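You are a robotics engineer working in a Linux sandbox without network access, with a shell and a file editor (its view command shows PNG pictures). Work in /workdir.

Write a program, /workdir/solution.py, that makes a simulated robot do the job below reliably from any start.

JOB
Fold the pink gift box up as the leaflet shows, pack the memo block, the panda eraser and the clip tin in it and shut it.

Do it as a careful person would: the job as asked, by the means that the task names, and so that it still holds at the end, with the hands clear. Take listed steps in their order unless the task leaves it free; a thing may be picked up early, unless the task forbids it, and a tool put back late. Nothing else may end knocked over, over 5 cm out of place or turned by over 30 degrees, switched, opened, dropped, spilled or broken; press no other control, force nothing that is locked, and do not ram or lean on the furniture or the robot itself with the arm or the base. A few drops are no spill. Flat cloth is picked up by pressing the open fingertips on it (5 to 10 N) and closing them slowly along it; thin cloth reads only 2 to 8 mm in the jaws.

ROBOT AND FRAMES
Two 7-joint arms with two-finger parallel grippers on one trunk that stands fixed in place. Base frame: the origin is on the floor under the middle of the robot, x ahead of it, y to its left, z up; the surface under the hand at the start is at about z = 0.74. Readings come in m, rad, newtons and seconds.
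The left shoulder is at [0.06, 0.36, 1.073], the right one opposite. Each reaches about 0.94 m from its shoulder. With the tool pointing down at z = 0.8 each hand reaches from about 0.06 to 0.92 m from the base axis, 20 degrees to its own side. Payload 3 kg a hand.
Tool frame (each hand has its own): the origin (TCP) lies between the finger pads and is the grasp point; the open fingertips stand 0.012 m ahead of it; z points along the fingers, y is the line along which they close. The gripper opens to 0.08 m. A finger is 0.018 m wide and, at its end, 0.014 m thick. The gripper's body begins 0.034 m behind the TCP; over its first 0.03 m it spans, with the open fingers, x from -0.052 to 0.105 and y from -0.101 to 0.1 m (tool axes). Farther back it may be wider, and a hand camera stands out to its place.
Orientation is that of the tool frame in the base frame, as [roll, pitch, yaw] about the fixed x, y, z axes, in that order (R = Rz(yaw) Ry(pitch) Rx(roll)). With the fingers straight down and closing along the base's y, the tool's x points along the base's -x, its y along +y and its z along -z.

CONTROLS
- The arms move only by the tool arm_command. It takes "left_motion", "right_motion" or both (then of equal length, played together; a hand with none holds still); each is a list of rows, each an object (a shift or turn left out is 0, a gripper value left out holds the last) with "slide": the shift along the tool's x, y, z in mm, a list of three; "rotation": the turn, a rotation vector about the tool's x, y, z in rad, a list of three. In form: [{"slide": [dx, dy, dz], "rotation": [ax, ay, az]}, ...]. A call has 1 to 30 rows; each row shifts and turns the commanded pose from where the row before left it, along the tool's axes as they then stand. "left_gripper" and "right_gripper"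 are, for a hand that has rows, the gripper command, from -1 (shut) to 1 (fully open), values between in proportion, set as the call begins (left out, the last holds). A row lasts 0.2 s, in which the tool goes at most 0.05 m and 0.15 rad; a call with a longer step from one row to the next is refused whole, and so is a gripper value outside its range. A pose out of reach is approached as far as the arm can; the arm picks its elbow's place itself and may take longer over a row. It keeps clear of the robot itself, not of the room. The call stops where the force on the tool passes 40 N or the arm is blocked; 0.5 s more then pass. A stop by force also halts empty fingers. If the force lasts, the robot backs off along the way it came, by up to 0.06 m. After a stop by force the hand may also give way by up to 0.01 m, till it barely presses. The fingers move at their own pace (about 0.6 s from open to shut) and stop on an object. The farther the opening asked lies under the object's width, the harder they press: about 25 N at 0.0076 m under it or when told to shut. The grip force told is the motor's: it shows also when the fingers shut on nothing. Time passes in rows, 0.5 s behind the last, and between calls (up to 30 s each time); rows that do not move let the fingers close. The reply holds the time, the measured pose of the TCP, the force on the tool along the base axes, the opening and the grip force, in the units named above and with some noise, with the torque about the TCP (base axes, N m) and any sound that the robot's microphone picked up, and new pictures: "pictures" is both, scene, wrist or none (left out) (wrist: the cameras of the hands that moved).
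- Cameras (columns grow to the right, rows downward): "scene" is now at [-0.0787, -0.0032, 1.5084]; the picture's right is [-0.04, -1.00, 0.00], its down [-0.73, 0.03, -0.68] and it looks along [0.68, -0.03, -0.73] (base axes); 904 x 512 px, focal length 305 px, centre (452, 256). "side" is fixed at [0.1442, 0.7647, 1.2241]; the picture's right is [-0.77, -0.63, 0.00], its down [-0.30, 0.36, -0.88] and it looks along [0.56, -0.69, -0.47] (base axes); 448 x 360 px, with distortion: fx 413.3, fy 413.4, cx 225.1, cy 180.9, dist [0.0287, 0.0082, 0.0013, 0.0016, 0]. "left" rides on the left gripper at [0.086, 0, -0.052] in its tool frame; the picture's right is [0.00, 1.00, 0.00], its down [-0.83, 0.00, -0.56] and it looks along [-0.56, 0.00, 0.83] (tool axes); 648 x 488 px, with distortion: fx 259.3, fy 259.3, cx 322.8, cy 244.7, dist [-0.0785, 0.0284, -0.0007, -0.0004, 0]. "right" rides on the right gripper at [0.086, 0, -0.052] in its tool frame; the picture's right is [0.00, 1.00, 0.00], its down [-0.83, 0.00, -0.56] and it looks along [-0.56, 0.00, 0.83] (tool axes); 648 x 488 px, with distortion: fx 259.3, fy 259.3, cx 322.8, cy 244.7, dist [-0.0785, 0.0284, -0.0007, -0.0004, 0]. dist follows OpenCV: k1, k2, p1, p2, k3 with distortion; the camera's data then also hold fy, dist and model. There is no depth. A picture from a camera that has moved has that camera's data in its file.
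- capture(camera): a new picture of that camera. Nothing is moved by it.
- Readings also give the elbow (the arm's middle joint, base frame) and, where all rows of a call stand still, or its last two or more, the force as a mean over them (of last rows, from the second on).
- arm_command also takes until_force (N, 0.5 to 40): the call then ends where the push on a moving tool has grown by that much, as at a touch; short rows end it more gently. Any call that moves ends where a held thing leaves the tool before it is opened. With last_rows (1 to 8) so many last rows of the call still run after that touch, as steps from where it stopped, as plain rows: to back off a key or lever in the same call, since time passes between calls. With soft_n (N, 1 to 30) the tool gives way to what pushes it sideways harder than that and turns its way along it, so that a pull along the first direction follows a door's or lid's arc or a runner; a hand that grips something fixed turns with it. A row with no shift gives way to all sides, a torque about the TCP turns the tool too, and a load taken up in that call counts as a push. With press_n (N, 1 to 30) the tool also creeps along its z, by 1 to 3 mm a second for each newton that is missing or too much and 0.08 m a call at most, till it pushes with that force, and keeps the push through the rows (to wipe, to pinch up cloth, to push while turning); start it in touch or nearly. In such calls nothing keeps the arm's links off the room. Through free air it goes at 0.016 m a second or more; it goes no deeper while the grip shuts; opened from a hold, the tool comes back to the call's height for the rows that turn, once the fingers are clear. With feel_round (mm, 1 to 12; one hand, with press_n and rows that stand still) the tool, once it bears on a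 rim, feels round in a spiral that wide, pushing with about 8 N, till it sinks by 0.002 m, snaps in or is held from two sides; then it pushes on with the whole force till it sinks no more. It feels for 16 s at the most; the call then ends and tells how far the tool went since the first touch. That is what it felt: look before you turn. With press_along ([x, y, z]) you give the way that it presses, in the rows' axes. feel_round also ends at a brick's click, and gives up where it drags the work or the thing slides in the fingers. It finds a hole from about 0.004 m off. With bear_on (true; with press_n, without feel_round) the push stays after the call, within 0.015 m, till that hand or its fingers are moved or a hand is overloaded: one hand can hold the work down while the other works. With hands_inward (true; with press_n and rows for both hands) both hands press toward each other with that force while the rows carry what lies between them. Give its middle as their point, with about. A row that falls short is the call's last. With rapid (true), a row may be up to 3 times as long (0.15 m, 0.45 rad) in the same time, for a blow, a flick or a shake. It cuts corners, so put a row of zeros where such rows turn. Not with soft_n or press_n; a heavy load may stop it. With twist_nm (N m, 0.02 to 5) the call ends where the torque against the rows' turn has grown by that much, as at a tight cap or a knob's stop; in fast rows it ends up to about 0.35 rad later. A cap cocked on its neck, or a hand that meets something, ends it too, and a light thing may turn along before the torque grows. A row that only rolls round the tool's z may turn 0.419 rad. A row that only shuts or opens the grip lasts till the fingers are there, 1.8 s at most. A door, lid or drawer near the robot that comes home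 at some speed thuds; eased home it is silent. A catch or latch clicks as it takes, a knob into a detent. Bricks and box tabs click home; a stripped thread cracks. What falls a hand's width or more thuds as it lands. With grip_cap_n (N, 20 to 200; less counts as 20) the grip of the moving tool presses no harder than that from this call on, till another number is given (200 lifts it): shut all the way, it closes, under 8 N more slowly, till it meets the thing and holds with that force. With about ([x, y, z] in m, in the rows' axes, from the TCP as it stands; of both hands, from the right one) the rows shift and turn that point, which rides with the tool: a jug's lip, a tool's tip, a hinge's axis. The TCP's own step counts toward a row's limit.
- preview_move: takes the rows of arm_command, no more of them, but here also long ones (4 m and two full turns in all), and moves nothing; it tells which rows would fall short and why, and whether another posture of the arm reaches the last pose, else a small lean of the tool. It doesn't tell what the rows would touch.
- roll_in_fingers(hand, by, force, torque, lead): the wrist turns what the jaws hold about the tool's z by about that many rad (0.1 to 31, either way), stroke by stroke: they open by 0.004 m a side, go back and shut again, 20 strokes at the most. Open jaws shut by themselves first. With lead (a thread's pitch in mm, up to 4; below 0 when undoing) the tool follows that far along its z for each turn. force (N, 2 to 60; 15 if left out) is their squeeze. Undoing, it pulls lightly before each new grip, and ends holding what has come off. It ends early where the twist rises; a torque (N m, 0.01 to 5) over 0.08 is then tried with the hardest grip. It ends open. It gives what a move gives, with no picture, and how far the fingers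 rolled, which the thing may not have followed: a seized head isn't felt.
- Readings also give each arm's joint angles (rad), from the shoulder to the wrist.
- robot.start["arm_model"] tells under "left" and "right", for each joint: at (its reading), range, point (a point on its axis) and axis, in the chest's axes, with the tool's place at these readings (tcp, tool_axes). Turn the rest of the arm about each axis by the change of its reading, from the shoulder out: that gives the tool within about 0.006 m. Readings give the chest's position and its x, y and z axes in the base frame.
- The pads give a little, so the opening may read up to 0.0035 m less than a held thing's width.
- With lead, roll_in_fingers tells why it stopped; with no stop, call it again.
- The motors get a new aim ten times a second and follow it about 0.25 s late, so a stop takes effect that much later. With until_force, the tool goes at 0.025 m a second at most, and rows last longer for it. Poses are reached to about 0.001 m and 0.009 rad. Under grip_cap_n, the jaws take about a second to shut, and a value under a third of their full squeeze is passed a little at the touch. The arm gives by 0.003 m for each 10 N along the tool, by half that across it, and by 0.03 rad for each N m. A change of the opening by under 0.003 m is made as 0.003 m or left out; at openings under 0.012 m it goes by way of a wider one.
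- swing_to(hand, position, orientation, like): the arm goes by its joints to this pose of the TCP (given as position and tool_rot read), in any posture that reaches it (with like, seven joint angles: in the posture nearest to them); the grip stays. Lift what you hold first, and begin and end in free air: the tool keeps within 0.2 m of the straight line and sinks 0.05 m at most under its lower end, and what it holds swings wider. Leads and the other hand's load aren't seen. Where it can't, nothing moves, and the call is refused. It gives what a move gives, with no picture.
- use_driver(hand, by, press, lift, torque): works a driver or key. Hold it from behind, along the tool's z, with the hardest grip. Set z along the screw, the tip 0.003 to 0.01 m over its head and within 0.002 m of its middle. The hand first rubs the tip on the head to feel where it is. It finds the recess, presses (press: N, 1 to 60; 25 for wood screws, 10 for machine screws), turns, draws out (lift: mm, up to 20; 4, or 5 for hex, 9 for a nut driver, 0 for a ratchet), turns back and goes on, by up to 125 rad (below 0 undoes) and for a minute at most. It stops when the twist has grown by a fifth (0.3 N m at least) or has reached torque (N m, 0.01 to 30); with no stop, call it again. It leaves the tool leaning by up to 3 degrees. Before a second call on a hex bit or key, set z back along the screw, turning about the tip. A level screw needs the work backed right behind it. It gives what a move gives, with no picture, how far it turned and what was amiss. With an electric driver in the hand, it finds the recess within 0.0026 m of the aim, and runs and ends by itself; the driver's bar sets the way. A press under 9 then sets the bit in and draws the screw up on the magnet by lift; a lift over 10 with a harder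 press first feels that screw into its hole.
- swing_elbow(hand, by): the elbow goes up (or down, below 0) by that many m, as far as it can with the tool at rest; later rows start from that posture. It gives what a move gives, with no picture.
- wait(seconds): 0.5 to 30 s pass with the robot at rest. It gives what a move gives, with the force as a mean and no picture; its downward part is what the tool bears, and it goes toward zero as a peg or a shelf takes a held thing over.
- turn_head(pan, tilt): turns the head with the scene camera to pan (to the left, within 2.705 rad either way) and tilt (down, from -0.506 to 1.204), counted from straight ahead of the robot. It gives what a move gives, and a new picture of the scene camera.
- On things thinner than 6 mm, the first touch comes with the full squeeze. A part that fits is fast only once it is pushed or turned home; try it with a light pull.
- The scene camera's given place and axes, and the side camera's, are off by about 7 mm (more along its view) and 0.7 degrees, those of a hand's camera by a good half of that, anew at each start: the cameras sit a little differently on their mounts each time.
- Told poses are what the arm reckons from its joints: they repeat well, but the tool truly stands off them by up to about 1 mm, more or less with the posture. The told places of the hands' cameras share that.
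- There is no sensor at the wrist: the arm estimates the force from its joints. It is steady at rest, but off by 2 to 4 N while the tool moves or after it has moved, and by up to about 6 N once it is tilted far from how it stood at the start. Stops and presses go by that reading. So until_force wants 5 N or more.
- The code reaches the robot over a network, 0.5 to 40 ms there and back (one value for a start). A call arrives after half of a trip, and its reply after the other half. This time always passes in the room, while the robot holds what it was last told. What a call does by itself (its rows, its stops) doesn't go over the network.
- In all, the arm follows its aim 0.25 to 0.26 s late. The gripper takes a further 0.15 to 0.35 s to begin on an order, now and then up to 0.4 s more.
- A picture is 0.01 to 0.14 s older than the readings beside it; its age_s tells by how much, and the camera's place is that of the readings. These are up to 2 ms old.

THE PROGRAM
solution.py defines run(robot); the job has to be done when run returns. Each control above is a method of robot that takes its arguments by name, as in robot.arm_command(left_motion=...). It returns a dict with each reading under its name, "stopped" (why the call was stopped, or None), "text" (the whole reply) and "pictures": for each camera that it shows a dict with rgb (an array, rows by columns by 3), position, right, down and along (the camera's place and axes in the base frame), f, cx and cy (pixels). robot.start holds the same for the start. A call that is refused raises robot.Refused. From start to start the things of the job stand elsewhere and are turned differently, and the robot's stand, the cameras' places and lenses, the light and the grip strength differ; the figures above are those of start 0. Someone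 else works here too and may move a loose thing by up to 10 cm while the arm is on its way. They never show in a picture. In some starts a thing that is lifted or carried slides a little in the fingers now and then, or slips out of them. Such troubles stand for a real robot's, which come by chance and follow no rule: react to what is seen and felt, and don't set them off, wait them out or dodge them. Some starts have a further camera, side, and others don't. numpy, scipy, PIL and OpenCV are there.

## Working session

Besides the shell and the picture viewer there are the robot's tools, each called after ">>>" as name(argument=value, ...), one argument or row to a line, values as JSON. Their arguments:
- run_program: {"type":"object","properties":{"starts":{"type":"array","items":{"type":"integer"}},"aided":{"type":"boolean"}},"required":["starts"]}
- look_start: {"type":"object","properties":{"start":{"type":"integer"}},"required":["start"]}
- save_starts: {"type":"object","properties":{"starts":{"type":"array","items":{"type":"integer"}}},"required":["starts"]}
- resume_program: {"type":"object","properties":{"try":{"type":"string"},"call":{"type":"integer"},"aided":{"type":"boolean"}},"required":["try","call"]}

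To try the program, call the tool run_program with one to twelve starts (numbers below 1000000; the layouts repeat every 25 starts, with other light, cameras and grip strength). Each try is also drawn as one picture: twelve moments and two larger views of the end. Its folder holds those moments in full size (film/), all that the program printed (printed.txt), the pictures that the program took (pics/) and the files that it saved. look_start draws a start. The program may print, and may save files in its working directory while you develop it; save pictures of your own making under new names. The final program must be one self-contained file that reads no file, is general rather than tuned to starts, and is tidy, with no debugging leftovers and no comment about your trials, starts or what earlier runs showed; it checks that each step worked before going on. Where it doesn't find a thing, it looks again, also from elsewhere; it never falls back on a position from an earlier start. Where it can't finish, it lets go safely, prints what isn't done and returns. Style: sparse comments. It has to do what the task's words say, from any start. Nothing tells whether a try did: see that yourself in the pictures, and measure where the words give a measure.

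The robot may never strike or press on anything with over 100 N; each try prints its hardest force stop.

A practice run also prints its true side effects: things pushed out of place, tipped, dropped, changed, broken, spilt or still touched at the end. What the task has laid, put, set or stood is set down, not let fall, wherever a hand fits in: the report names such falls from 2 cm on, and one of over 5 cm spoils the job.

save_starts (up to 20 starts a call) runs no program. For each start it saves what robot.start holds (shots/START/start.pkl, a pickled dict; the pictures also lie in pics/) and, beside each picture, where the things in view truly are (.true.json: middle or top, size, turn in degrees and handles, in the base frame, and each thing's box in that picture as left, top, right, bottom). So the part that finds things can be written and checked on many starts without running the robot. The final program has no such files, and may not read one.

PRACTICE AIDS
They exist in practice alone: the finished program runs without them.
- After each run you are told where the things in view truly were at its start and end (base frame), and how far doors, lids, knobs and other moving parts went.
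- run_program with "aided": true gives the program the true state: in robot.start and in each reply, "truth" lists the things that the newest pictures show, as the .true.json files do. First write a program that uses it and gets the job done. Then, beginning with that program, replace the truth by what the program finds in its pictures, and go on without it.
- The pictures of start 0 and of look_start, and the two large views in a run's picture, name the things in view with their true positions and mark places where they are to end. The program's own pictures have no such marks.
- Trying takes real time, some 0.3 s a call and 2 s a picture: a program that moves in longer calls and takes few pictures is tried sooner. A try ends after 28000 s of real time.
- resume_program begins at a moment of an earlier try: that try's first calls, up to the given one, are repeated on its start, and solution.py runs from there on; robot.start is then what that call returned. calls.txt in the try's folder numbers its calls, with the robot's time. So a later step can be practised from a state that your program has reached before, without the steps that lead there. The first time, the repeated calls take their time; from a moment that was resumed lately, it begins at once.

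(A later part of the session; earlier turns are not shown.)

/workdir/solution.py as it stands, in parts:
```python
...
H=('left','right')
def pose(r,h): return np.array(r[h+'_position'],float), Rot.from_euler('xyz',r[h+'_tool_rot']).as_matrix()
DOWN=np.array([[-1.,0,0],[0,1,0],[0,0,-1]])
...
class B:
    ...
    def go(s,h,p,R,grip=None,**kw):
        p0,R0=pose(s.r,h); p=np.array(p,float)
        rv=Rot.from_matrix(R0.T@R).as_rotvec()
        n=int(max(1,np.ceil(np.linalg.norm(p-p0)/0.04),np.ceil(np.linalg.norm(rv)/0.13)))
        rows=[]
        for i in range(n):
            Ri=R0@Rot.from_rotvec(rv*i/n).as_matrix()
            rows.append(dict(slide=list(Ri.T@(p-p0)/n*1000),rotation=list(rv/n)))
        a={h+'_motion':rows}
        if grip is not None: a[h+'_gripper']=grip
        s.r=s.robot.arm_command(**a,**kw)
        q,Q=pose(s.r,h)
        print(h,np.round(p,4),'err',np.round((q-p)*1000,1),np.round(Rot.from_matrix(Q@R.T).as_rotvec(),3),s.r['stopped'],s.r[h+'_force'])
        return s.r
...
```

View /workdir/pics/a.png

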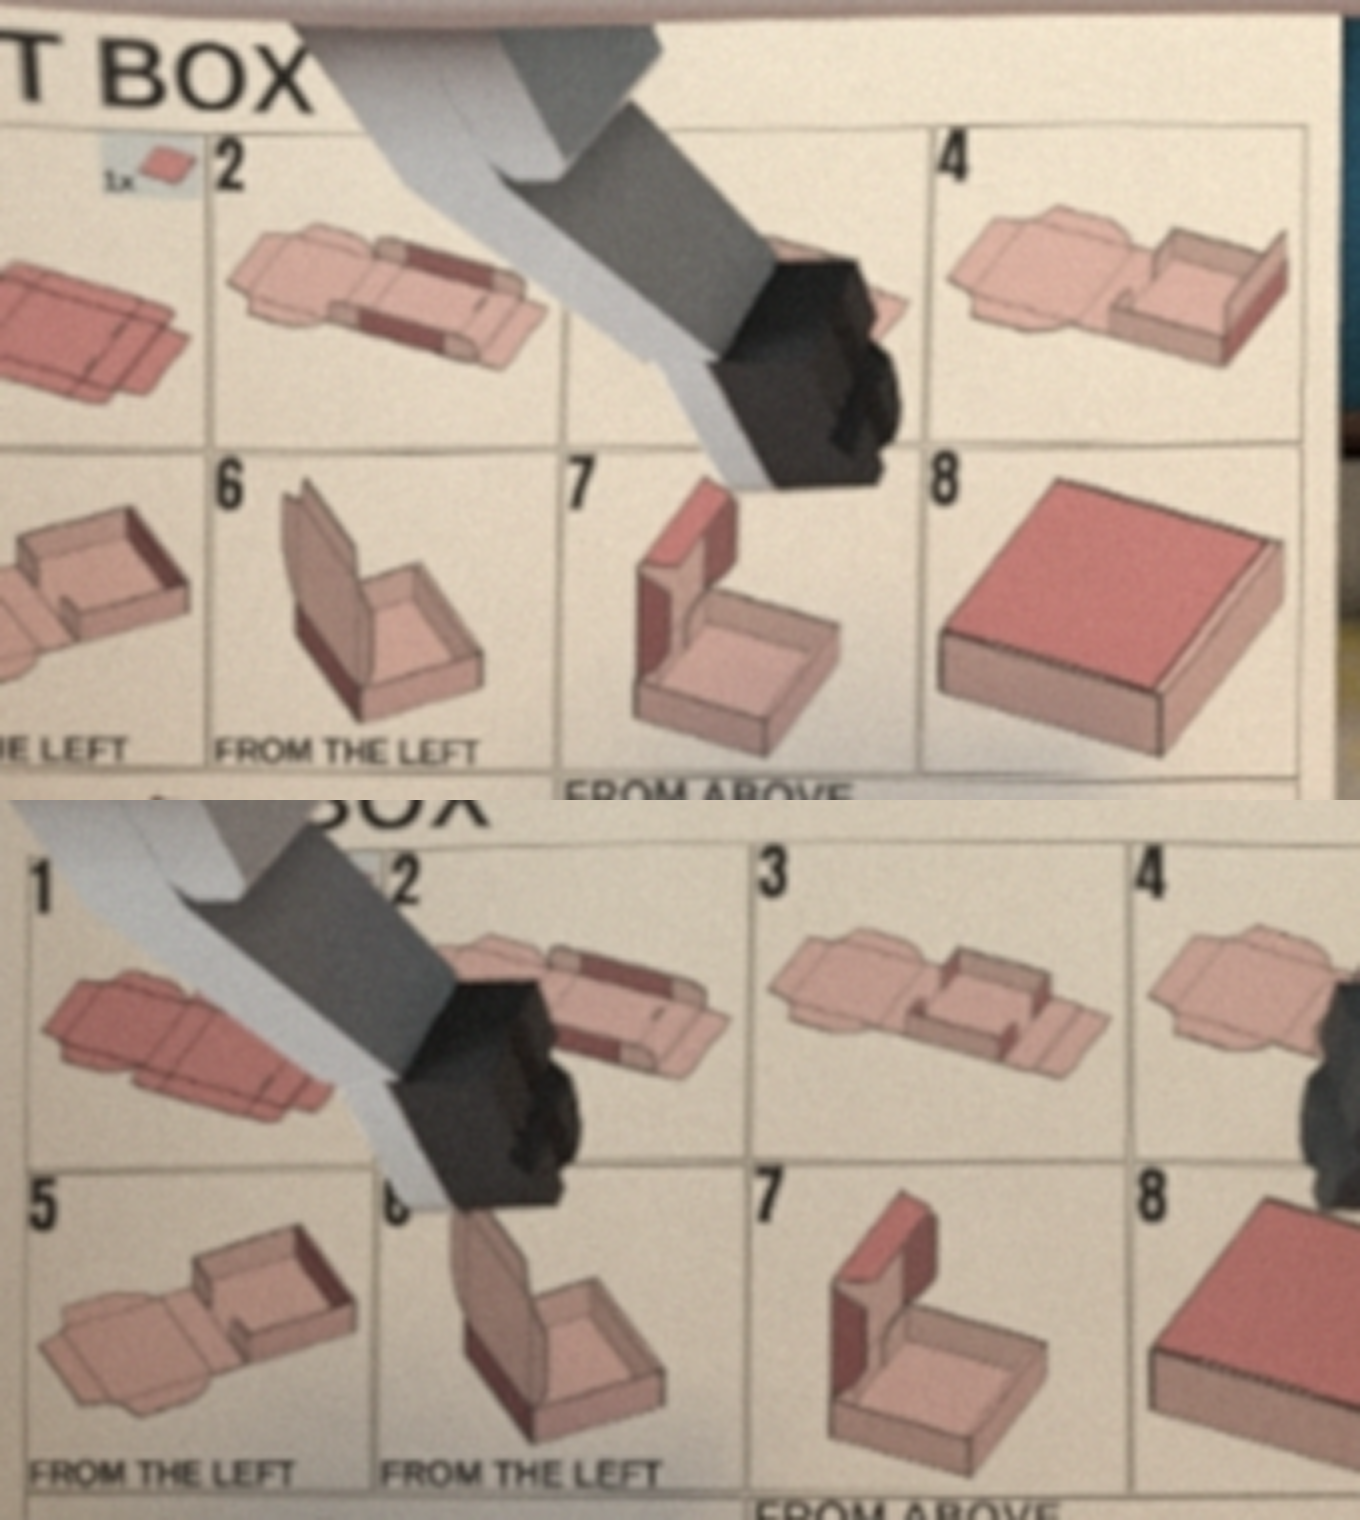

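View /workdir/pics/rect0.png

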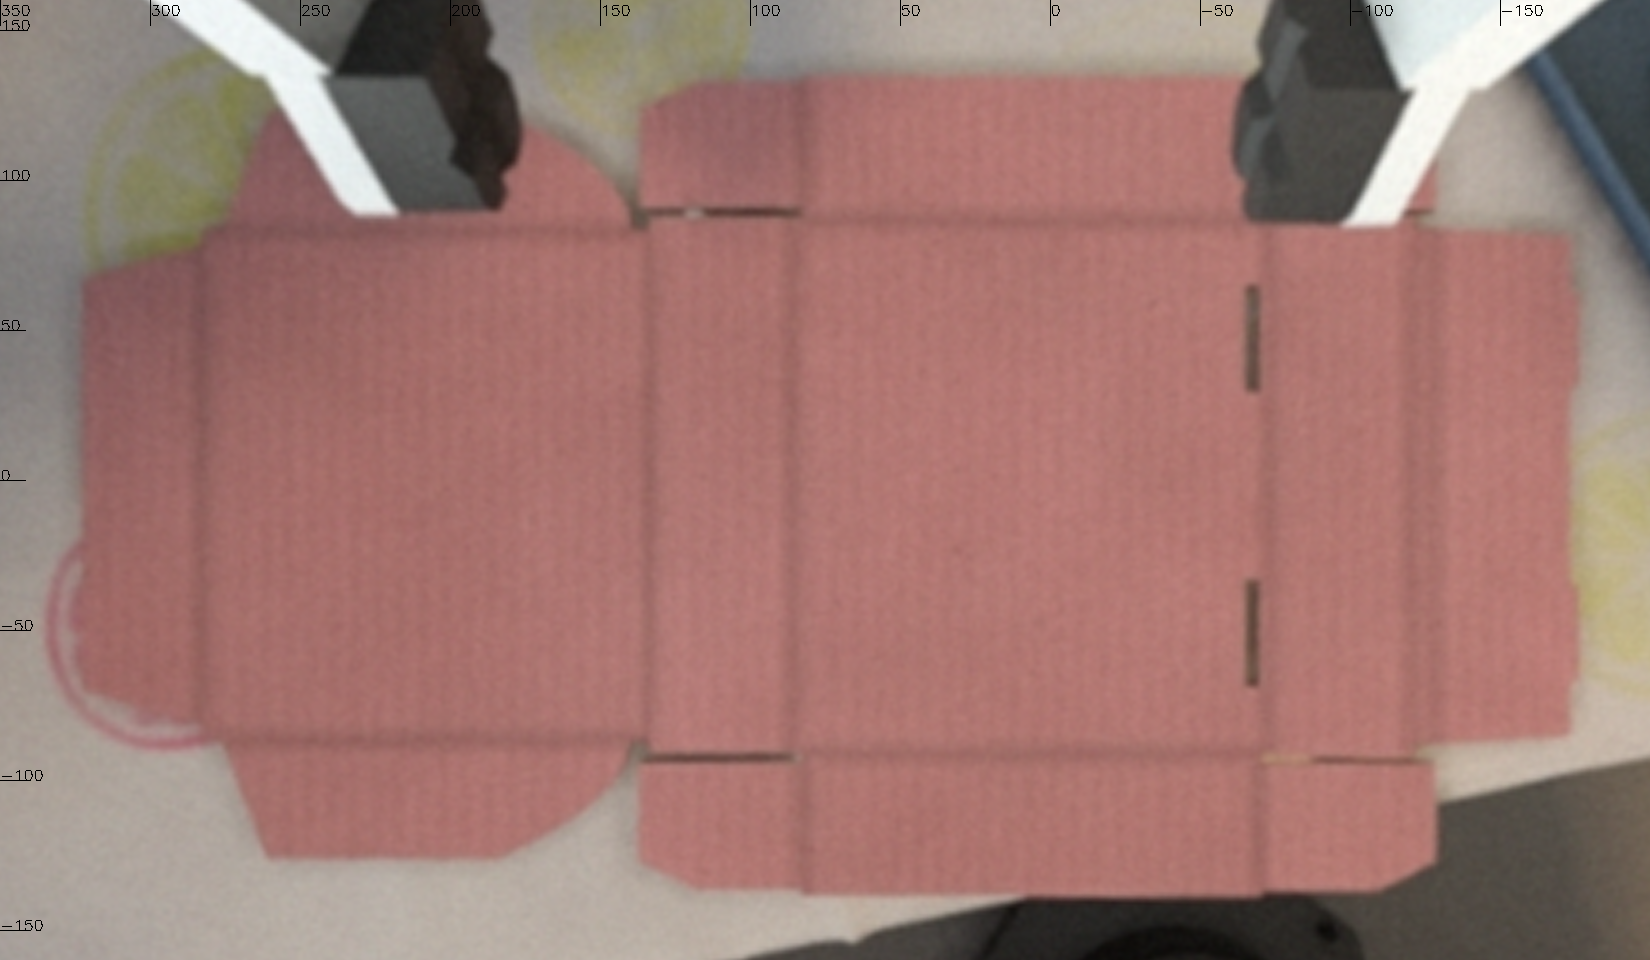

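```bash
cd /workdir; python3 - <<'E'
import json,glob,pickle,numpy as np,collections
D=collections.defaultdict(list)
for s in range(25):
    T={}
    for f in glob.glob(f'shots/{s}/pics/*.true.json'):
        for t in json.load(open(f))['things']: T[t['name']]=t
    b=T['pink gift box']; c=np.array(b['centre'][:2])
    # refine yaw and centre from points on the middle line
    pts=[T['pink gift box '+n][k][:2] for n in ['back wall','front wall','wall top','inner wall','lid','lid flap'] if 'pink gift box '+n in T for k in ('centre','pivot')]+[list(c)]
    pts=np.array(pts); m=pts.mean(0); ey=np.linalg.svd(pts-m)[2][0]; ey*=np.sign(ey[1]); ex=np.array([ey[1],-ey[0]])
    for n,t in T.items():
        if n.startswith('pink') and 'pivot' in t:
            for k in ('pivot','centre','handles'):
                if k in t:
                    p=np.array(t[k]).reshape(-1)
                    D[n[14:],k].append([(p[:2]-c)@ex*1000,(p[:2]-c)@ey*1000,p[2]*1000])
    if 'gift box leaflet' in T: print(T['gift box leaflet'])
for k in sorted(D): print(k,len(D[k]),np.round(np.mean(D[k],0),1),np.round(np.std(D[k],0),1))
E
cat > dev/base1.py <<'E'
import numpy as np, cv2, json, pickle
from scipy.spatial.transform import Rotation as Rot
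np.set_printoptions(precision=1,suppress=True,linewidth=200)
H=('left','right')
def pose(r,h): return np.array(r[h+'_position'],float)*1000, Rot.from_euler('xyz',r[h+'_tool_rot']).as_matrix()
DOWN=np.array([[-1.,0,0],[0,1,0],[0,0,-1]])
def rz(a): return Rot.from_rotvec([0,0,np.radians(a)]).as_matrix()
def ry(a): return Rot.from_rotvec([0,np.radians(a),0]).as_matrix()
def rx(a): return Rot.from_rotvec([np.radians(a),0,0]).as_matrix()
def A(*a): return np.array(a,float)
class B:
    def __init__(s,robot):
        s.robot=robot; s.r=robot.start
        s.cmd={h:pose(s.r,h) for h in H}
        s.T={}; s.upd()
        s.O=np.zeros(3); s.Q=np.eye(3)
    def upd(s):
        for t in s.r.get('truth') or []: s.T[t['name'].replace('pink gift box ','')]=t
    def frame(s):
        b=s.T['pink gift box']; s.O=A(*b['centre'][:2],0.74)*1000
        a=b['yaw']
        if 'front wall' in s.T:
            d=A(*s.T['back wall']['pivot'])-A(*s.T['front wall']['pivot']); a=(a+np.degrees(np.arctan2(-d[0],d[1])))/2
        s.Q=rz(a); print('frame',s.O,a)
    def show(s):
        now={t['name'].replace('pink gift box ',''):t for t in s.r.get('truth') or []}
        b=now.get('pink gift box')
        print('   T',b and (b['centre'],b['yaw'],b['tilt']),{''.join(w[0] for w in n.split()):t['now'] for n,t in now.items() if 'now' in t and abs(t['now'])>0.5})
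    def rows(s,h,pts,step):
        p0,R0=s.cmd[h]; out=[]
        for p,R in pts:
            p=s.O+s.Q@A(*p); R=s.Q@R
            rv=Rot.from_matrix(R0.T@R).as_rotvec()
            n=int(max(1,np.ceil(np.linalg.norm(p-p0)/step),np.ceil(np.linalg.norm(rv)/0.13)))
            for i in range(n):
                Ri=R0@Rot.from_rotvec(rv*i/n).as_matrix()
                out.append(dict(slide=list(Ri.T@(p-p0)/n),rotation=list(rv/n)))
            p0,R0=p,R
        s.cmd[h]=(p0,R0)
        return out
    def go(s,h,p,R,**kw): return s.path(h,[(p,R)],**kw)
    def path(s,h,pts,grip=None,step=40,**kw):
        rows=s.rows(h,pts,step)
        for i in range(0,len(rows),30):
            a={h+'_motion':rows[i:i+30]}
            if grip is not None: a[h+'_gripper']=grip
            s.r=s.robot.arm_command(**a,**kw); s.upd()
            if s.r['stopped']: break
        q,Q=pose(s.r,h); p,R=s.cmd[h]
        print(h[0],'at',s.Q.T@(q-s.O),'err',s.Q.T@(q-p),np.degrees(Rot.from_matrix(Q@R.T).as_rotvec()),'F',s.Q.T@A(*s.r[h+'_force']),'w',s.r[h+'_gripper_width'],s.r['stopped'] or '')
        if s.r['stopped']: s.cmd[h]=(q,Q)
        return s.r
    def at(s,h):
        q,Q=pose(s.r,h); return s.Q.T@(q-s.O)
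    def snap(s,*cams):
        for c in cams:
            r=s.robot.capture(camera=c)
            s.r=dict(s.r,truth=r.get('truth')); s.upd()
        s.show()
E
cat dev/base1.py > solution.py; cat >> solution.py <<'E'
def run(robot):
    b=B(robot); b.frame()
    R=rz(90)@DOWN
    # fingertip pictures
    b.go('left',[-20,40,160],DOWN,grip=0)
    b.go('right',[-20,-110,200],rz(90)@ry(-40)@DOWN,grip=1,pictures='wrist')
    b.go('left',[-20,40,160],rz(-90)@DOWN,grip=0)
    b.snap('right')
    b.go('right',[0,-200,200],DOWN,grip=-1)
    RL=rx(-35)@rz(-90)@DOWN
    b.go('left',[0,70,40],RL,grip=-1)
    b.go('left',[0,70,0],RL,step=4,until_force=8); print(b.r['text']); b.show()
    b.go('right',[0,-200,100],DOWN)
    b.go('right',[165,-50,100],DOWN)
    b.go('right',[165,-50,25],DOWN)
    b.go('right',[165,-50,0],DOWN,step=3,until_force=6)
    b.go('right',b.at('right'),DOWN)
    z=b.at('right')[2]+1.5
    b.go('right',[165,-50,z],DOWN)
    b.go('right',[155,-50,z],DOWN,step=2)
    for u in (152,150,149,148,147,146):
        b.go('right',[u,-50,z],DOWN,step=2); b.show()
    b.snap('left','side')
    for a in (5,10,20,30):
        b.go('right',[146-48*(1-np.cos(np.radians(a))),-50,z+48*np.sin(np.radians(a))],DOWN,step=2); b.show()
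    b.snap('left','side')
E
```

```text
{'name': 'gift box leaflet', 'centre': [0.94, 0.162, 0.873], 'size': [0.42, 0.193, 0.265], 'yaw': -90.0, 'tilt': 0, 'foot_top_z': [0.74, 1.005], 'box': [139, 254, 409, 431]}
('back wall', 'centre') 25 [-1.000e-01  1.063e+02  7.410e+02] [0.4 0.5 0. ]
('back wall', 'pivot') 25 [-1.00e-01  8.17e+01  7.41e+02] [0.4 0.4 0. ]
('front wall', 'centre') 23 [-1.000e-01 -1.063e+02  7.410e+02] [0.3 0.3 0. ]
('front wall', 'pivot') 23 [-1.00e-01 -8.16e+01  7.41e+02] [0.4 0.4 0. ]
('inner wall', 'centre') 12 [-1.000e-01 -1.616e+02  7.410e+02] [0.3 0.3 0. ]
('inner wall', 'handles') 12 [   0.  -177.7  741. ] [0.4 0.4 0. ]
('inner wall', 'pivot') 12 [-2.000e-01 -1.373e+02  7.410e+02] [0.4 0.3 0. ]
('left back ear', 'centre') 25 [-116.   105.9  741. ] [0.3 0.6 0. ]
('left back ear', 'handles') 25 [-106.2  126.8  741. ] [0.4 0.5 0. ]
('left back ear', 'pivot') 25 [-116.8   78.3  741. ] [0.3 0.4 0. ]
('left front ear', 'centre') 21 [-116.3 -107.4  741. ] [0.4 0.5 0. ]
('left front ear', 'handles') 21 [-106.4 -130.1  741. ] [0.4 0.5 0. ]
('left front ear', 'pivot') 21 [-117.   -78.3  741. ] [0.4 0.5 0. ]
('left lid wing', 'centre') 20 [-105.8  210.5  741. ] [0.3 0.5 0. ]
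('left lid wing', 'handles') 20 [-120.   221.7  741. ] [0.3 0.5 0. ]
('left lid wing', 'pivot') 20 [-87.1 207.3 741. ] [0.4 0.4 0. ]
('left side', 'centre') 25 [-1.163e+02  1.000e-01  7.410e+02] [0.4 0.5 0. ]
('left side', 'pivot') 25 [-9.16e+01  1.00e-01  7.41e+02] [0.4 0.5 0. ]
('lid', 'centre') 23 [-1.000e-01  2.073e+02  7.410e+02] [0.3 0.5 0. ]
('lid', 'pivot') 23 [-2.000e-01  1.306e+02  7.410e+02] [0.4 0.4 0. ]
('lid flap', 'centre') 9 [-1.000e-01  3.039e+02  7.410e+02] [0.4 0.4 0. ]
('lid flap', 'handles') 9 [1.000e-01 3.167e+02 7.410e+02] [0.4 0.4 0. ]
('lid flap', 'pivot') 9 [-1.000e-01  2.836e+02  7.410e+02] [0.3 0.4 0. ]
('right back ear', 'centre') 20 [115.9 105.7 741. ] [0.3 0.5 0. ]
('right back ear', 'handles') 20 [111.8 126.6 741. ] [0.4 0.4 0. ]
('right back ear', 'pivot') 20 [116.6  78.1 741. ] [0.4 0.5 0. ]
('right front ear', 'centre') 5 [ 115.9 -107.5  741. ] [0.4 0.4 0. ]
('right front ear', 'handles') 5 [ 111.8 -129.9  741. ] [0.4 0.4 0. ]
('right front ear', 'pivot') 5 [116.8 -78.1 741. ] [0.2 0.5 0. ]
('right lid wing', 'centre') 8 [105.9 210.2 741. ] [0.3 0.3 0. ]
('right lid wing', 'handles') 8 [120.3 221.7 741. ] [0.2 0.3 0. ]
('right lid wing', 'pivot') 8 [ 87.  207.4 741. ] [0.3 0.4 0. ]
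('right side', 'centre') 19 [115.9   0.  741. ] [0.3 0.4 0. ]
('right side', 'pivot') 19 [ 91.5   0.  741. ] [0.4 0.4 0. ]
('wall top', 'centre') 17 [-1.000e-01 -1.342e+02  7.410e+02] [0.3 0.3 0. ]
('wall top', 'pivot') 17 [-1.000e-01 -1.305e+02  7.410e+02] [0.4 0.5 0. ]
```

>>> run_program(
  starts=[0],
  aided=true,
)

```text
start 0: the program ran to its end; ended at 33 s after 28 calls; force stops 0; side effects: gift is still touched; picture: runs/004_start0/film.png
truly, at the start (base frame, m): pink gift box middle [0.591, 0.111, 0.741], turned -13.0 degrees; memo block middle [0.663, -0.159, 0.753], turned 112.0 degrees; pink gift box inside top [0.591, 0.113, 0.743], turned -13.0 degrees; panda eraser middle [0.587, -0.185, 0.752], turned 103.0 degrees; clip tin middle [0.746, -0.131, 0.753], turned 109.0 degrees; pink gift box left side middle [0.478, 0.136, 0.741], turned to 0.0 degrees (shut 90.0, open 0.0); pink gift box left back ear middle [0.501, 0.239, 0.741], turned to 0.0 degrees (shut 90.0, open 0.0); blue present tray middle [0.67, -0.157, 0.746], turned 19.0 degrees; pink gift box back wall middle [0.614, 0.215, 0.741], turned to -0.0 degrees (shut 90.0, open 0.0); pink gift box left front ear middle [0.454, 0.031, 0.741], turned to -0.0 degrees (shut 90.0, open 0.0); pink gift box front wall middle [0.568, 0.007, 0.741], turned to -0.0 degrees (shut 90.0, open 0.0); pink gift box left lid wing middle [0.533, 0.339, 0.741], turned to 0.0 degrees (shut 90.0, open 0.0); pink gift box wall top middle [0.562, -0.02, 0.741], turned to -0.0 degrees (shut 90.0, open 0.0); pink gift box inner wall middle [0.556, -0.047, 0.741], turned to 0.0 degrees (shut 90.0, open 0.0); pink gift box lid middle [0.636, 0.313, 0.741], turned to 0.0 degrees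 (shut 90.0, open 0.0); pink gift box right side middle [0.704, 0.086, 0.741], turned to 0.0 degrees (shut 90.0, open 0.0)
truly, at the end (base frame, m): pink gift box middle [0.589, 0.112, 0.741], turned -13.0 degrees; memo block middle [0.663, -0.159, 0.753], turned 112.0 degrees; pink gift box inside top [0.589, 0.113, 0.743], turned -13.0 degrees; panda eraser middle [0.587, -0.185, 0.752], turned 103.0 degrees; clip tin middle [0.746, -0.131, 0.753], turned 109.0 degrees; pink gift box back wall middle [0.613, 0.215, 0.741], turned to 0.0 degrees (shut 90.0, open 0.0); pink gift box right side middle [0.702, 0.085, 0.742], turned to 0.0 degrees (shut 90.0, open 0.0); pink gift box right front ear middle [0.678, -0.019, 0.742], turned to 0.0 degrees (shut 90.0, open 0.0); pink gift box right back ear middle [0.726, 0.188, 0.742], turned to 0.0 degrees (shut 90.0, open 0.0); pink gift box left back ear middle [0.5, 0.241, 0.742], turned to 0.0 degrees (shut 90.0, open 0.0); pink gift box left side middle [0.476, 0.138, 0.742], turned to 0.0 degrees (shut 90.0, open 0.0); pink gift box lid middle [0.636, 0.314, 0.741], turned to -0.0 degrees (shut 90.0, open 0.0); pink gift box front wall middle [0.565, 0.008, 0.741], turned to -0.0 degrees (shut 90.0, open 0.0); pink gift box wall top middle [0.558, -0.019, 0.741], turned to -0.0 degrees (shut 90.0, open 0.0); pink gift box right lid wing middle [0.74, 0.293, 0.741], turned to 0.0 degrees (shut 90.0, open 0.0); pink gift box left lid wing middle [0.534, 0.341, 0.741], turned to 0.0 degrees (shut 90.0, open 0.0)
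truly, parts that move: pink gift box left side turns from 90 (shut) to 0 (open) degrees: 0 at the start, 0 to 0 on the way, 0 at the end; pink gift box left back ear turns from 90 (shut) to 0 (open) degrees: 0 at the start, 0 to 0 on the way, 0 at the end; pink gift box back wall turns from 90 (shut) to 0 (open) degrees: -0 at the start, -0 to -0 on the way, 0 at the end; pink gift box left front ear turns from 90 (shut) to 0 (open) degrees: -0 at the start, -0 to -0 on the way, -0 at the end; pink gift box front wall turns from 90 (shut) to 0 (open) degrees: -0 at the start, -0 to -0 on the way, -0 at the end; pink gift box left lid wing turns from 90 (shut) to 0 (open) degrees: 0 at the start, 0 to 0 on the way, 0 at the end; pink gift box wall top turns from 90 (shut) to 0 (open) degrees: -0 at the start, -0 to -0 on the way, -0 at the end; pink gift box inner wall turns from 90 (shut) to 0 (open) degrees: 0 at the start, 0 to 0 on the way, -0 at the end
osition: [-0.0001, -0.0002, 1.0729]
chest axes: [[1.0, 0.0, 0.0], [0.0, 1.0, 0.0], [0.0, 0.0, 1.0]]
head pan, tilt: [-0.038, 0.819]
stopped in row 7 (left hand): the force on the tool changed by as much as was asked; the commanded pose now lies on the row's line, as far along as the tool got
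   T ([0.591, 0.111, 0.741], -13.0, 0) {}
r at [   0.  -199.8  100.2] err [0.  0.2 0.2] [-0.  -0.1  0. ] F [-0.5  0.2  0.3] w 0.0 
r at [165.  -49.7 100.6] err [-0.   0.3  0.6] [-0.1  0.   0.1] F [-0.  -1.1  0. ] w 0.0 
r at [165.2 -49.8  26.3] err [0.2 0.2 1.3] [-0.1 -0.1  0. ] F [ 0.6 -0.7 -0.2] w 0.0 
r at [165.4 -50.   11.7] err [ 0.4  0.  11.7] [-0.1 -0.1  0. ] F [ 0.6 -1.2  0.1] w 0.0 stopped in row 7 (right hand): the force on the tool changed by as much as was asked; the commanded pose now lies on the row's line, as far along as the tool got
r at [165.4 -49.9  11.7] err [-0.   0.1  0. ] [-0.1 -0.1  0. ] F [ 0.5 -1.3  0.1] w 0.0 
r at [164.4 -50.   12.6] err [-0.6 -0.  -0.6] [-0.1 -0.1  0. ] F [ 0.5 -1.4 -0.5] w 0.0 
r at [155.  -49.5  13.2] err [-0.   0.5 -0. ] [-0.1 -0.1  0. ] F [ 1.  -0.3 -2.1] w 0.0 
r at [152.  -49.1  13.6] err [0.  0.9 0.4] [-0.1 -0.1  0. ] F [ 1.  -0.6 -2.5] w 0.0 
   T ([0.592, 0.111, 0.741], -13.0, 0) {}
r at [150.1 -49.4  13.8] err [0.1 0.6 0.6] [-0.1 -0.1  0. ] F [ 0.6 -0.5 -0.8] w 0.0 
   T ([0.592, 0.111, 0.741], -13.0, 0) {}
r at [148.9 -49.8  12.7] err [-0.1  0.2 -0.5] [-0.1 -0.1  0. ] F [ 0.  -0.1 -0.9] w 0.0 
   T ([0.591, 0.111, 0.741], -13.0, 0) {}
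r at [148.2 -49.9  12.9] err [ 0.2  0.1 -0.3] [-0.1 -0.1  0. ] F [-0.2 -0.1 -0.9] w 0.0 
   T ([0.591, 0.111, 0.741], -13.0, 0) {}
r at [147.  -50.1  12.8] err [ 0.  -0.1 -0.4] [-0.1 -0.1  0. ] F [-0.1  0.1 -0.4] w 0.0 
   T ([0.59, 0.112, 0.741], -13.0, 0) {}
r at [146.  -50.1  12.9] err [-0.  -0.1 -0.3] [-0.1 -0.1  0. ] F [ 0.1 -0.2 -0.9] w 0.0 
   T ([0.589, 0.112, 0.742], -13.0, 0) {}
   T ([0.589, 0.112, 0.742], -13.0, 0) {}
r at [145.6 -49.9  16.9] err [-0.2  0.1 -0.5] [-0.1 -0.1  0. ] F [-1.3  0.  -0.1] w 0.0 
   T ([0.589, 0.112, 0.741], -13.0, 0) {}
r at [144.9 -49.5  21.7] err [-0.3  0.5  0.2] [-0.1 -0.1  0. ] F [-0.5  0.4 -0.5] w 0.0 
   T ([0.589, 0.112, 0.741], -13.0, 0) {}
r at [142.8 -49.5  29.8] err [-0.3  0.5  0.2] [-0.1 -0.1  0. ] F [-1.  -1.1 -0.4] w 0.0 
   T ([0.589, 0.112, 0.741], -13.0, 0) {}
r at [139.9 -49.8  37.5] err [0.3 0.2 0.3] [-0.1 -0.1  0. ] F [-1.4 -0.8 -0.8] w 0.0 
   T ([0.589, 0.112, 0.741], -13.0, 0) {}
   T ([0.589, 0.112, 0.741], -13.0, 0) {}
```

```bash
cd /workdir; head -32 runs/004_start0/printed.txt | cut -c1-220; cat > dev/m.py <<'E'
import sys,glob,cv2,numpy as np
# m.py run cols scale names...
run=glob.glob(f'runs/*{int(sys.argv[1]):03d}_*')[0]; cols=int(sys.argv[2]); sc=float(sys.argv[3])
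fs=[]
for p in sys.argv[4:] or ['*']: fs+=sorted(glob.glob(f'{run}/pics/*{p}*.png'))
fs=[f for f in fs if '/000_' not in f]
ims=[]
for f in fs:
    im=cv2.imread(f)
    if 'left' in f or 'right' in f: im=cv2.rotate(im,cv2.ROTATE_180)
    if 'scene' in f: im=im[90:370,260:632]
    im=cv2.resize(im,(int(648*sc),int(488*sc)),interpolation=cv2.INTER_AREA if sc<1 else cv2.INTER_CUBIC)
    cv2.putText(im,f.split('/')[-1][:-4],(3,14),0,.5,(255,0,0),1); ims.append(im)
while len(ims)%cols: ims.append(ims[0]*0)
cv2.imwrite('pics/a.png',np.vstack([np.hstack(ims[i:i+cols]) for i in range(0,len(ims),cols)]))
E
python3 dev/m.py 4 3 0.9
```

```text
frame [591. 111. 740.] -12.840191745909916
l at [-21.   39.8 160.3] err [-1.  -0.2  0.3] [ 0.2 -0.2 -0.3] F [0.  0.8 2.9] w 0.04 
r at [ -19.7 -109.5  199.9] err [ 0.3  0.5 -0.1] [ 0.1 -0.   0. ] F [ 1.1  0.  -0.7] w 0.08 
l at [-20.2  40.  160.1] err [-0.2  0.   0.1] [ 0.3 -0.2  0. ] F [-0.   1.5  0.2] w 0.04 
   T ([0.591, 0.111, 0.741], -13.0, 0) {}
r at [  -0.5 -200.   199.9] err [-0.5 -0.  -0.1] [-0.1 -0.1  0. ] F [ 0.6 -0.3 -1.1] w 0.0 
l at [-0.9 69.7 39.7] err [-0.9 -0.3 -0.3] [0.3 0.  0.1] F [ 1.1 -0.3 -1.4] w 0.0 
l at [-0.7 69.4 18. ] err [-0.7 -0.6 18. ] [0.3 0.  0.1] F [ 0.2  1.9 -0.2] w 0.0 stopped in row 7 (left hand): the force on the tool changed by as much as was asked; the commanded pose now lies on the row's line, as far
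time: 15.1
left_position: [0.6057, 0.1788, 0.758]
left_tool_rot: [-3.14, 0.606, 1.349]
left_force: [0.6, 1.8, -0.2]
left_wrist_torque: [-0.24, 0.13, 0.11]
left_gripper_width: 0.0
left_gripper_force: 19.9
left_joint angles: [-0.382, 0.792, 0.593, 2.04, 0.382, 0.531, -2.056]
left_elbow: [0.3301, 0.4189, 1.246]
right_position: [0.5466, -0.0839, 0.94]
right_tool_rot: [-3.142, 0.002, 2.918]
right_force: [0.0, 0.0, -1.2]
right_wrist_torque: [0.02, 0.11, 0.21]
right_gripper_width: 0.0
right_gripper_force: 19.3
right_joint angles: [0.77, 0.211, -0.258, 2.168, 0.075, 0.768, 0.688]
right_elbow: [0.178, -0.2749, 1.3648]
left joints allow a turn about the tool's z of: [2.443, -4.538]
chest position: [-0.0001, -0.0002, 1.0729]
chest axes: [[1.0, 0.0, 0.0], [0.0, 1.0, 0.0], [0.0, 0.0, 1.0]]
head pan, tilt: [-0.038, 0.819]
stopped in row 7 (left hand): the force on the tool changed by as much as was asked; the commanded pose now lies on the row's line, as far along as the tool got
   T ([0.591, 0.111, 0.741], -13.0, 0) {}
r at [   0.  -199.8  100.2] err [0.  0.2 0.2] [-0.  -0.1  0. ] F [-0.5  0.2  0.3] w 0.0 
```

View /workdir/pics/a.png

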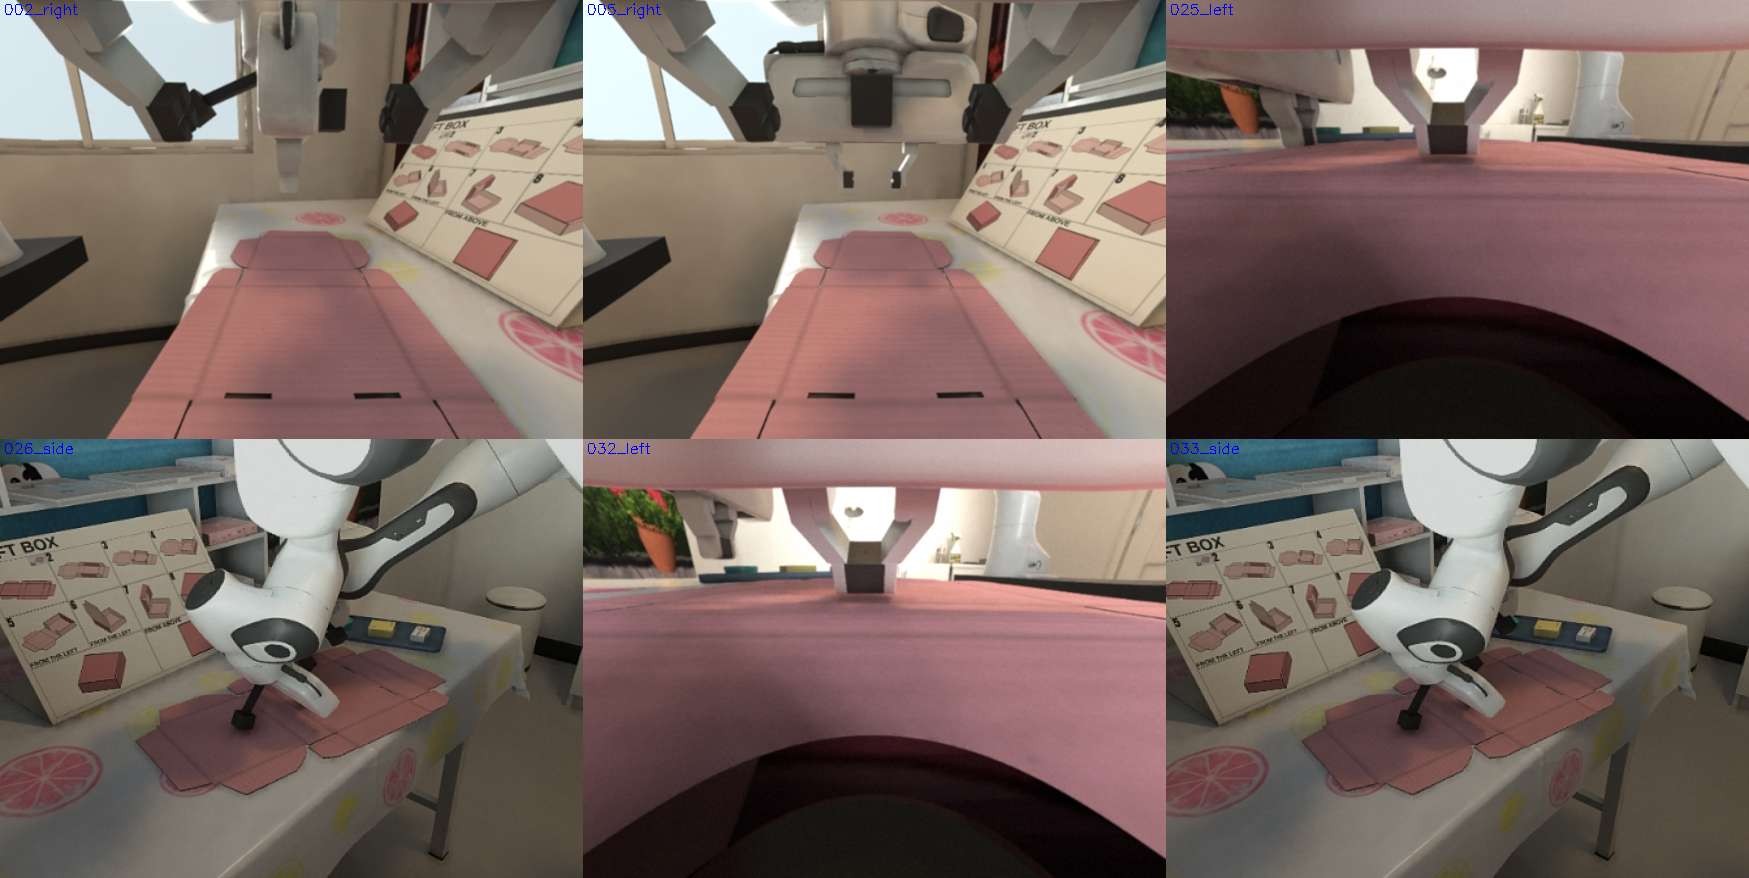

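```bash
cd /workdir; python3 - <<'E'
import cv2,glob,numpy as np,json
def proj(c,P):
    d=P-np.array(c['position']); x=d@c['right']; y=d@c['down']; z=d@c['along']
    x=x/z;y=y/z
    k1,k2,p1,p2,k3=c.get('dist',[0]*5); r2=x*x+y*y; g=1+k1*r2+k2*r2*r2
    xd=x*g+2*p1*x*y+p2*(r2+2*x*x); yd=y*g+p1*(r2+2*y*y)+2*p2*x*y
    return c['f']*xd+c['cx'],c.get('fy',c['f'])*yd+c['cy']
yaw=np.radians(-12.84); ex=np.array([np.cos(yaw),np.sin(yaw),0]); ey=np.array([-np.sin(yaw),np.cos(yaw),0])
O=[]
for f in ['002','005']:
    f=f'runs/004_start0/pics/{f}_right.png'
    c=json.load(open(f[:-3]+'json')); im=cv2.imread(f)
    S=3.5
    U,Z=np.meshgrid(-125+np.arange(250*S)/S,150-np.arange(180*S)/S)
    P=np.array([0.591,0.111,0.74+.16])+(U[...,None]-20.5)*ex/1000+40*ey/1000+Z[...,None]*np.array([0,0,1e-3])
    x,y=proj(c,P)
    o=cv2.remap(im,x.astype('f4'),y.astype('f4'),cv2.INTER_CUBIC)
    for v in range(-120,121,20):
        cv2.putText(o,str(v),(int((v+125)*S),15),0,.4,(0,0,255)); cv2.line(o,(int((v+125)*S),0),(int((v+125)*S),700),(0,160,255))
    for u in range(-20,151,20):
        cv2.putText(o,str(u),(0,int((150-u)*S)),0,.4,(0,0,255)); cv2.line(o,(0,int((150-u)*S)),(900,int((150-u)*S)),(0,160,255))
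    O.append(o)
cv2.imwrite(f'pics/a.png',np.hstack(O))
E
cat dev/base1.py > solution.py; cat >> solution.py <<'E'
def run(robot):
    b=B(robot); b.frame()
    RL=rx(-25)@rz(90)@DOWN
    b.go('left',[0,70,200],RL,grip=-1)
    b.go('left',[0,70,30],RL,grip=-1)
    b.go('left',[0,70,0],RL,step=4,until_force=6)
    b.go('left',b.at('left')-A(0,0,4),RL,step=2)
    b.go('right',[0,-200,150],DOWN,grip=-1)
    b.go('right',[165,-50,100],DOWN)
    b.go('right',[165,-50,25],DOWN)
    b.go('right',[165,-50,0],DOWN,step=3,until_force=6)
    z=b.at('right')[2]+1
    b.go('right',[165,-50,z],DOWN)
    b.go('right',[155,-50,z],DOWN,step=2)
    for u in (150,149,148.5):
        b.go('right',[u,-50,z],DOWN,step=2); b.show()
    for a in (5,10,20,30):
        b.go('right',[148.5-48*(1-np.cos(np.radians(a))),-50,z+48*np.sin(np.radians(a))],DOWN,step=2); b.show()
    b.snap('left','side')
E
```

```text
(no output)
```

View /workdir/pics/a.png

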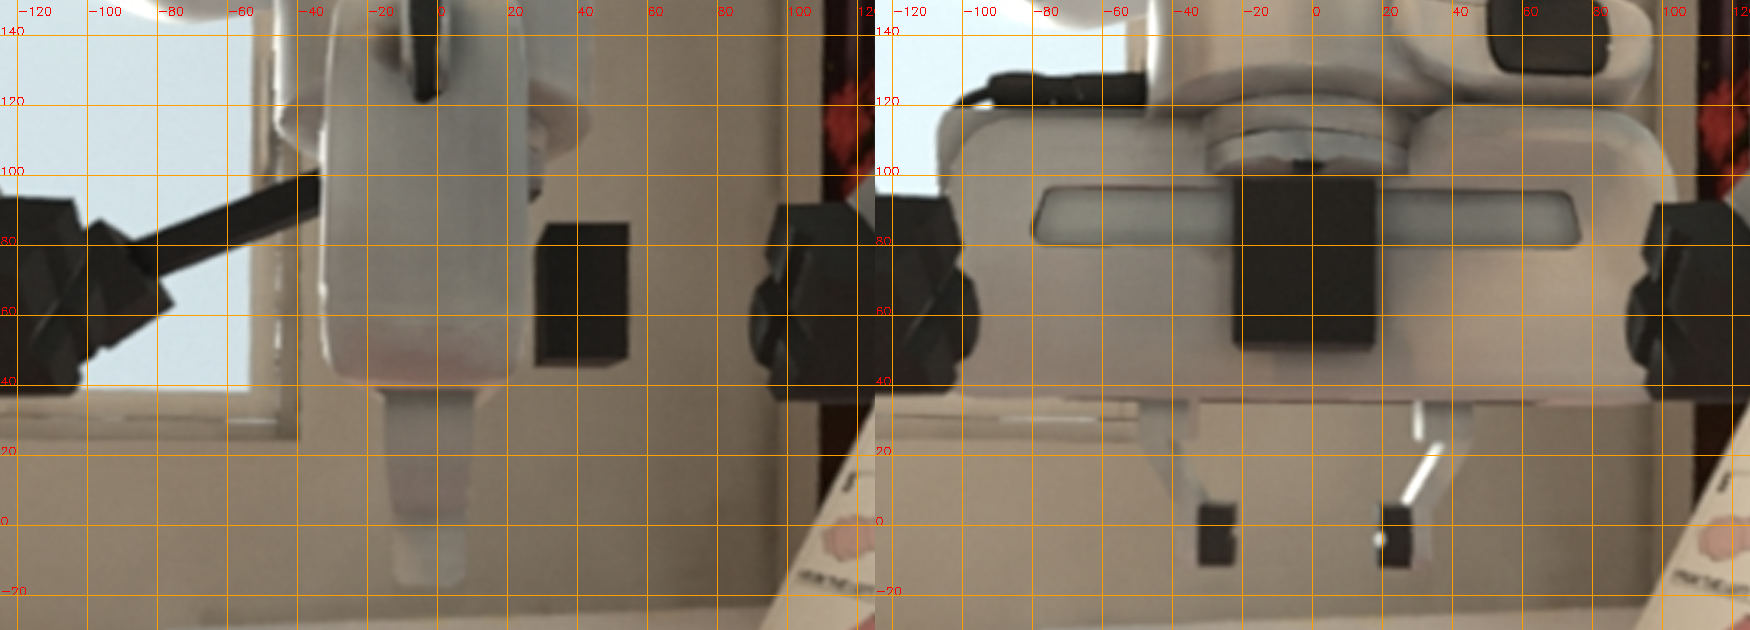

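>>> run_program(
  starts=[0],
  aided=true,
)

```text
start 0: the program ran to its end; ended at 25 s after 19 calls; force stops 0; side effects: gift is still touched; picture: runs/005_start0/film.png
truly, at the start (base frame, m): pink gift box middle [0.591, 0.111, 0.741], turned -13.0 degrees; memo block middle [0.663, -0.159, 0.753], turned 112.0 degrees; pink gift box inside top [0.591, 0.113, 0.743], turned -13.0 degrees; panda eraser middle [0.587, -0.185, 0.752], turned 103.0 degrees; clip tin middle [0.746, -0.131, 0.753], turned 109.0 degrees; pink gift box left side middle [0.478, 0.136, 0.741], turned to 0.0 degrees (shut 90.0, open 0.0); pink gift box left back ear middle [0.501, 0.239, 0.741], turned to 0.0 degrees (shut 90.0, open 0.0); blue present tray middle [0.67, -0.157, 0.746], turned 19.0 degrees; pink gift box back wall middle [0.614, 0.215, 0.741], turned to -0.0 degrees (shut 90.0, open 0.0); pink gift box left front ear middle [0.454, 0.031, 0.741], turned to -0.0 degrees (shut 90.0, open 0.0); pink gift box front wall middle [0.568, 0.007, 0.741], turned to -0.0 degrees (shut 90.0, open 0.0); pink gift box left lid wing middle [0.533, 0.339, 0.741], turned to 0.0 degrees (shut 90.0, open 0.0); pink gift box wall top middle [0.562, -0.02, 0.741], turned to -0.0 degrees (shut 90.0, open 0.0); pink gift box inner wall middle [0.556, -0.047, 0.741], turned to 0.0 degrees (shut 90.0, open 0.0); pink gift box lid middle [0.636, 0.313, 0.741], turned to 0.0 degrees (shut 90.0, open 0.0); pink gift box right side middle [0.704, 0.086, 0.741], turned to 0.0 degrees (shut 90.0, open 0.0)
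truly, at the end (base frame, m): pink gift box middle [0.591, 0.111, 0.741], turned -13.0 degrees; memo block middle [0.663, -0.159, 0.753], turned 112.0 degrees; pink gift box inside top [0.591, 0.113, 0.743], turned -13.0 degrees; panda eraser middle [0.587, -0.185, 0.752], turned 103.0 degrees; clip tin middle [0.746, -0.131, 0.753], turned 109.0 degrees; pink gift box back wall middle [0.615, 0.215, 0.741], turned to 0.0 degrees (shut 90.0, open 0.0); pink gift box right side middle [0.704, 0.085, 0.742], turned to 0.1 degrees (shut 90.0, open 0.0); pink gift box right front ear middle [0.68, -0.02, 0.742], turned to -0.0 degrees (shut 90.0, open 0.0); pink gift box right back ear middle [0.727, 0.188, 0.742], turned to 0.0 degrees (shut 90.0, open 0.0); pink gift box left back ear middle [0.501, 0.24, 0.742], turned to 0.0 degrees (shut 90.0, open 0.0); pink gift box lid middle [0.637, 0.313, 0.741], turned to -0.0 degrees (shut 90.0, open 0.0); pink gift box left side middle [0.478, 0.137, 0.742], turned to 0.0 degrees (shut 90.0, open 0.0); pink gift box front wall middle [0.567, 0.007, 0.742], turned to 0.0 degrees (shut 90.0, open 0.0); pink gift box wall top middle [0.561, -0.02, 0.742], turned to -0.0 degrees (shut 90.0, open 0.0); pink gift box right lid wing middle [0.741, 0.292, 0.741], turned to 0.0 degrees (shut 90.0, open 0.0); pink gift box left lid wing middle [0.535, 0.34, 0.742], turned to 0.0 degrees (shut 90.0, open 0.0)
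truly, parts that move: pink gift box left side turns from 90 (shut) to 0 (open) degrees: 0 at the start, 0 to 0 on the way, 0 at the end; pink gift box left back ear turns from 90 (shut) to 0 (open) degrees: 0 at the start, 0 to 0 on the way, 0 at the end; pink gift box back wall turns from 90 (shut) to 0 (open) degrees: -0 at the start, -0 to 0.1 on the way, 0 at the end; pink gift box left front ear turns from 90 (shut) to 0 (open) degrees: -0 at the start, -0 to -0 on the way, -0 at the end; pink gift box front wall turns from 90 (shut) to 0 (open) degrees: -0 at the start, -0 to -0 on the way, 0 at the end; pink gift box left lid wing turns from 90 (shut) to 0 (open) degrees: 0 at the start, 0 to 0 on the way, 0 at the end; pink gift box wall top turns from 90 (shut) to 0 (open) degrees: -0 at the start, -0 to -0 on the way, -0 at the end; pink gift box inner wall turns from 90 (shut) to 0 (open) degrees: 0 at the start, 0 to 0 on the way, -0 at the end
frame [591. 111. 740.] -12.840191745909916
l at [  0.1  70.1 200.7] err [0.1 0.1 0.7] [-0.1 -0.1  0.3] F [ 0.5  1.3 -0.4] w 0.0 
l at [-0.2 70.5 30.1] err [-0.2  0.5  0.1] [-0.1 -0.2  0.1] F [-0.1  0.3  0.2] w 0.0 
l at [ 0.6 70.6 17.8] err [ 0.6  0.6 17.8] [ 0.  -0.2  0.1] F [1.3 1.5 2.1] w 0.0 stopped in row 5 (left hand): the force on the tool changed by as much as was asked; the commanded pose now lies on the row's line, as far along as the tool got
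l at [ 0.2 70.5 17.6] err [-0.4 -0.1  3.8] [0.1 0.2 0.1] F [-2.1  0.8 11. ] w 0.0 
r at [  -0.1 -199.7  149.7] err [-0.1  0.3 -0.3] [-0.1 -0.1  0.1] F [ 0.1 -0.2 -0.3] w 0.0 
r at [165.5 -50.3 100.8] err [ 0.5 -0.3  0.8] [-0.1 -0.2  0.1] F [ 0.  -0.5 -1.3] w 0.0 
r at [166.1 -50.5  27. ] err [ 1.1 -0.5  2. ] [-0.1 -0.2  0.1] F [-0.2 -1.1 -0.4] w 0.0 
r at [165.6 -50.9  11.7] err [ 0.6 -0.9 11.7] [-0.  -0.1  0.1] F [-0.2 -0.3 -0.6] w 0.0 stopped in row 7 (right hand): the force on the tool changed by as much as was asked; the commanded pose now lies on the row's line, as far along as the tool got
r at [165.3 -49.5  12.6] err [ 0.3  0.5 -0.1] [-0.  -0.1 -0.3] F [-0.5 -0.6 -0.9] w 0.0 
r at [155.1 -49.3  11.7] err [ 0.1  0.7 -1. ] [-0.  -0.2 -0.4] F [ 0.4 -0.1  0.7] w 0.0 
r at [149.7 -49.3  11.6] err [-0.3  0.7 -1.1] [-0.  -0.1 -0.4] F [ 0.4 -0.6 -0.2] w 0.0 
   T ([0.591, 0.111, 0.741], -13.0, 0) {}
r at [148.7 -49.4  11.5] err [-0.3  0.6 -1.2] [-0.1 -0.1 -0.4] F [ 0.7 -1.  -0.3] w 0.0 
   T ([0.591, 0.111, 0.741], -13.0, 0) {}
r at [148.7 -49.4  11.5] err [ 0.2  0.6 -1.2] [-0.1 -0.1 -0.4] F [ 0.5 -0.8 -0.1] w 0.0 
   T ([0.591, 0.111, 0.741], -13.0, 0) {}
r at [148.  -49.4  15.3] err [-0.3  0.6 -1.6] [-0.1 -0.1 -0.4] F [ 0.1 -0.2 -0.8] w 0.0 
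   T ([0.59, 0.111, 0.741], -13.0, 0) {}
r at [147.7 -49.4  20. ] err [-0.1  0.6 -1. ] [-0.1 -0.1 -0.4] F [ 0.1 -0.8 -0.3] w 0.0 
   T ([0.59, 0.111, 0.741], -13.0, 0) {}
r at [145.3 -49.7  27.7] err [-0.3  0.3 -1.4] [-0.  -0.1 -0.4] F [ 0.  -0.5 -0.5] w 0.0 
   T ([0.59, 0.111, 0.741], -13.0, 0) {}
r at [141.4 -49.3  35.3] err [-0.7  0.7 -1.4] [-0.  -0.1 -0.4] F [ 0.4 -0.9 -0.7] w 0.0 
   T ([0.591, 0.111, 0.741], -13.0, 0) {}
   T ([0.591, 0.111, 0.741], -13.0, 0) {}
```

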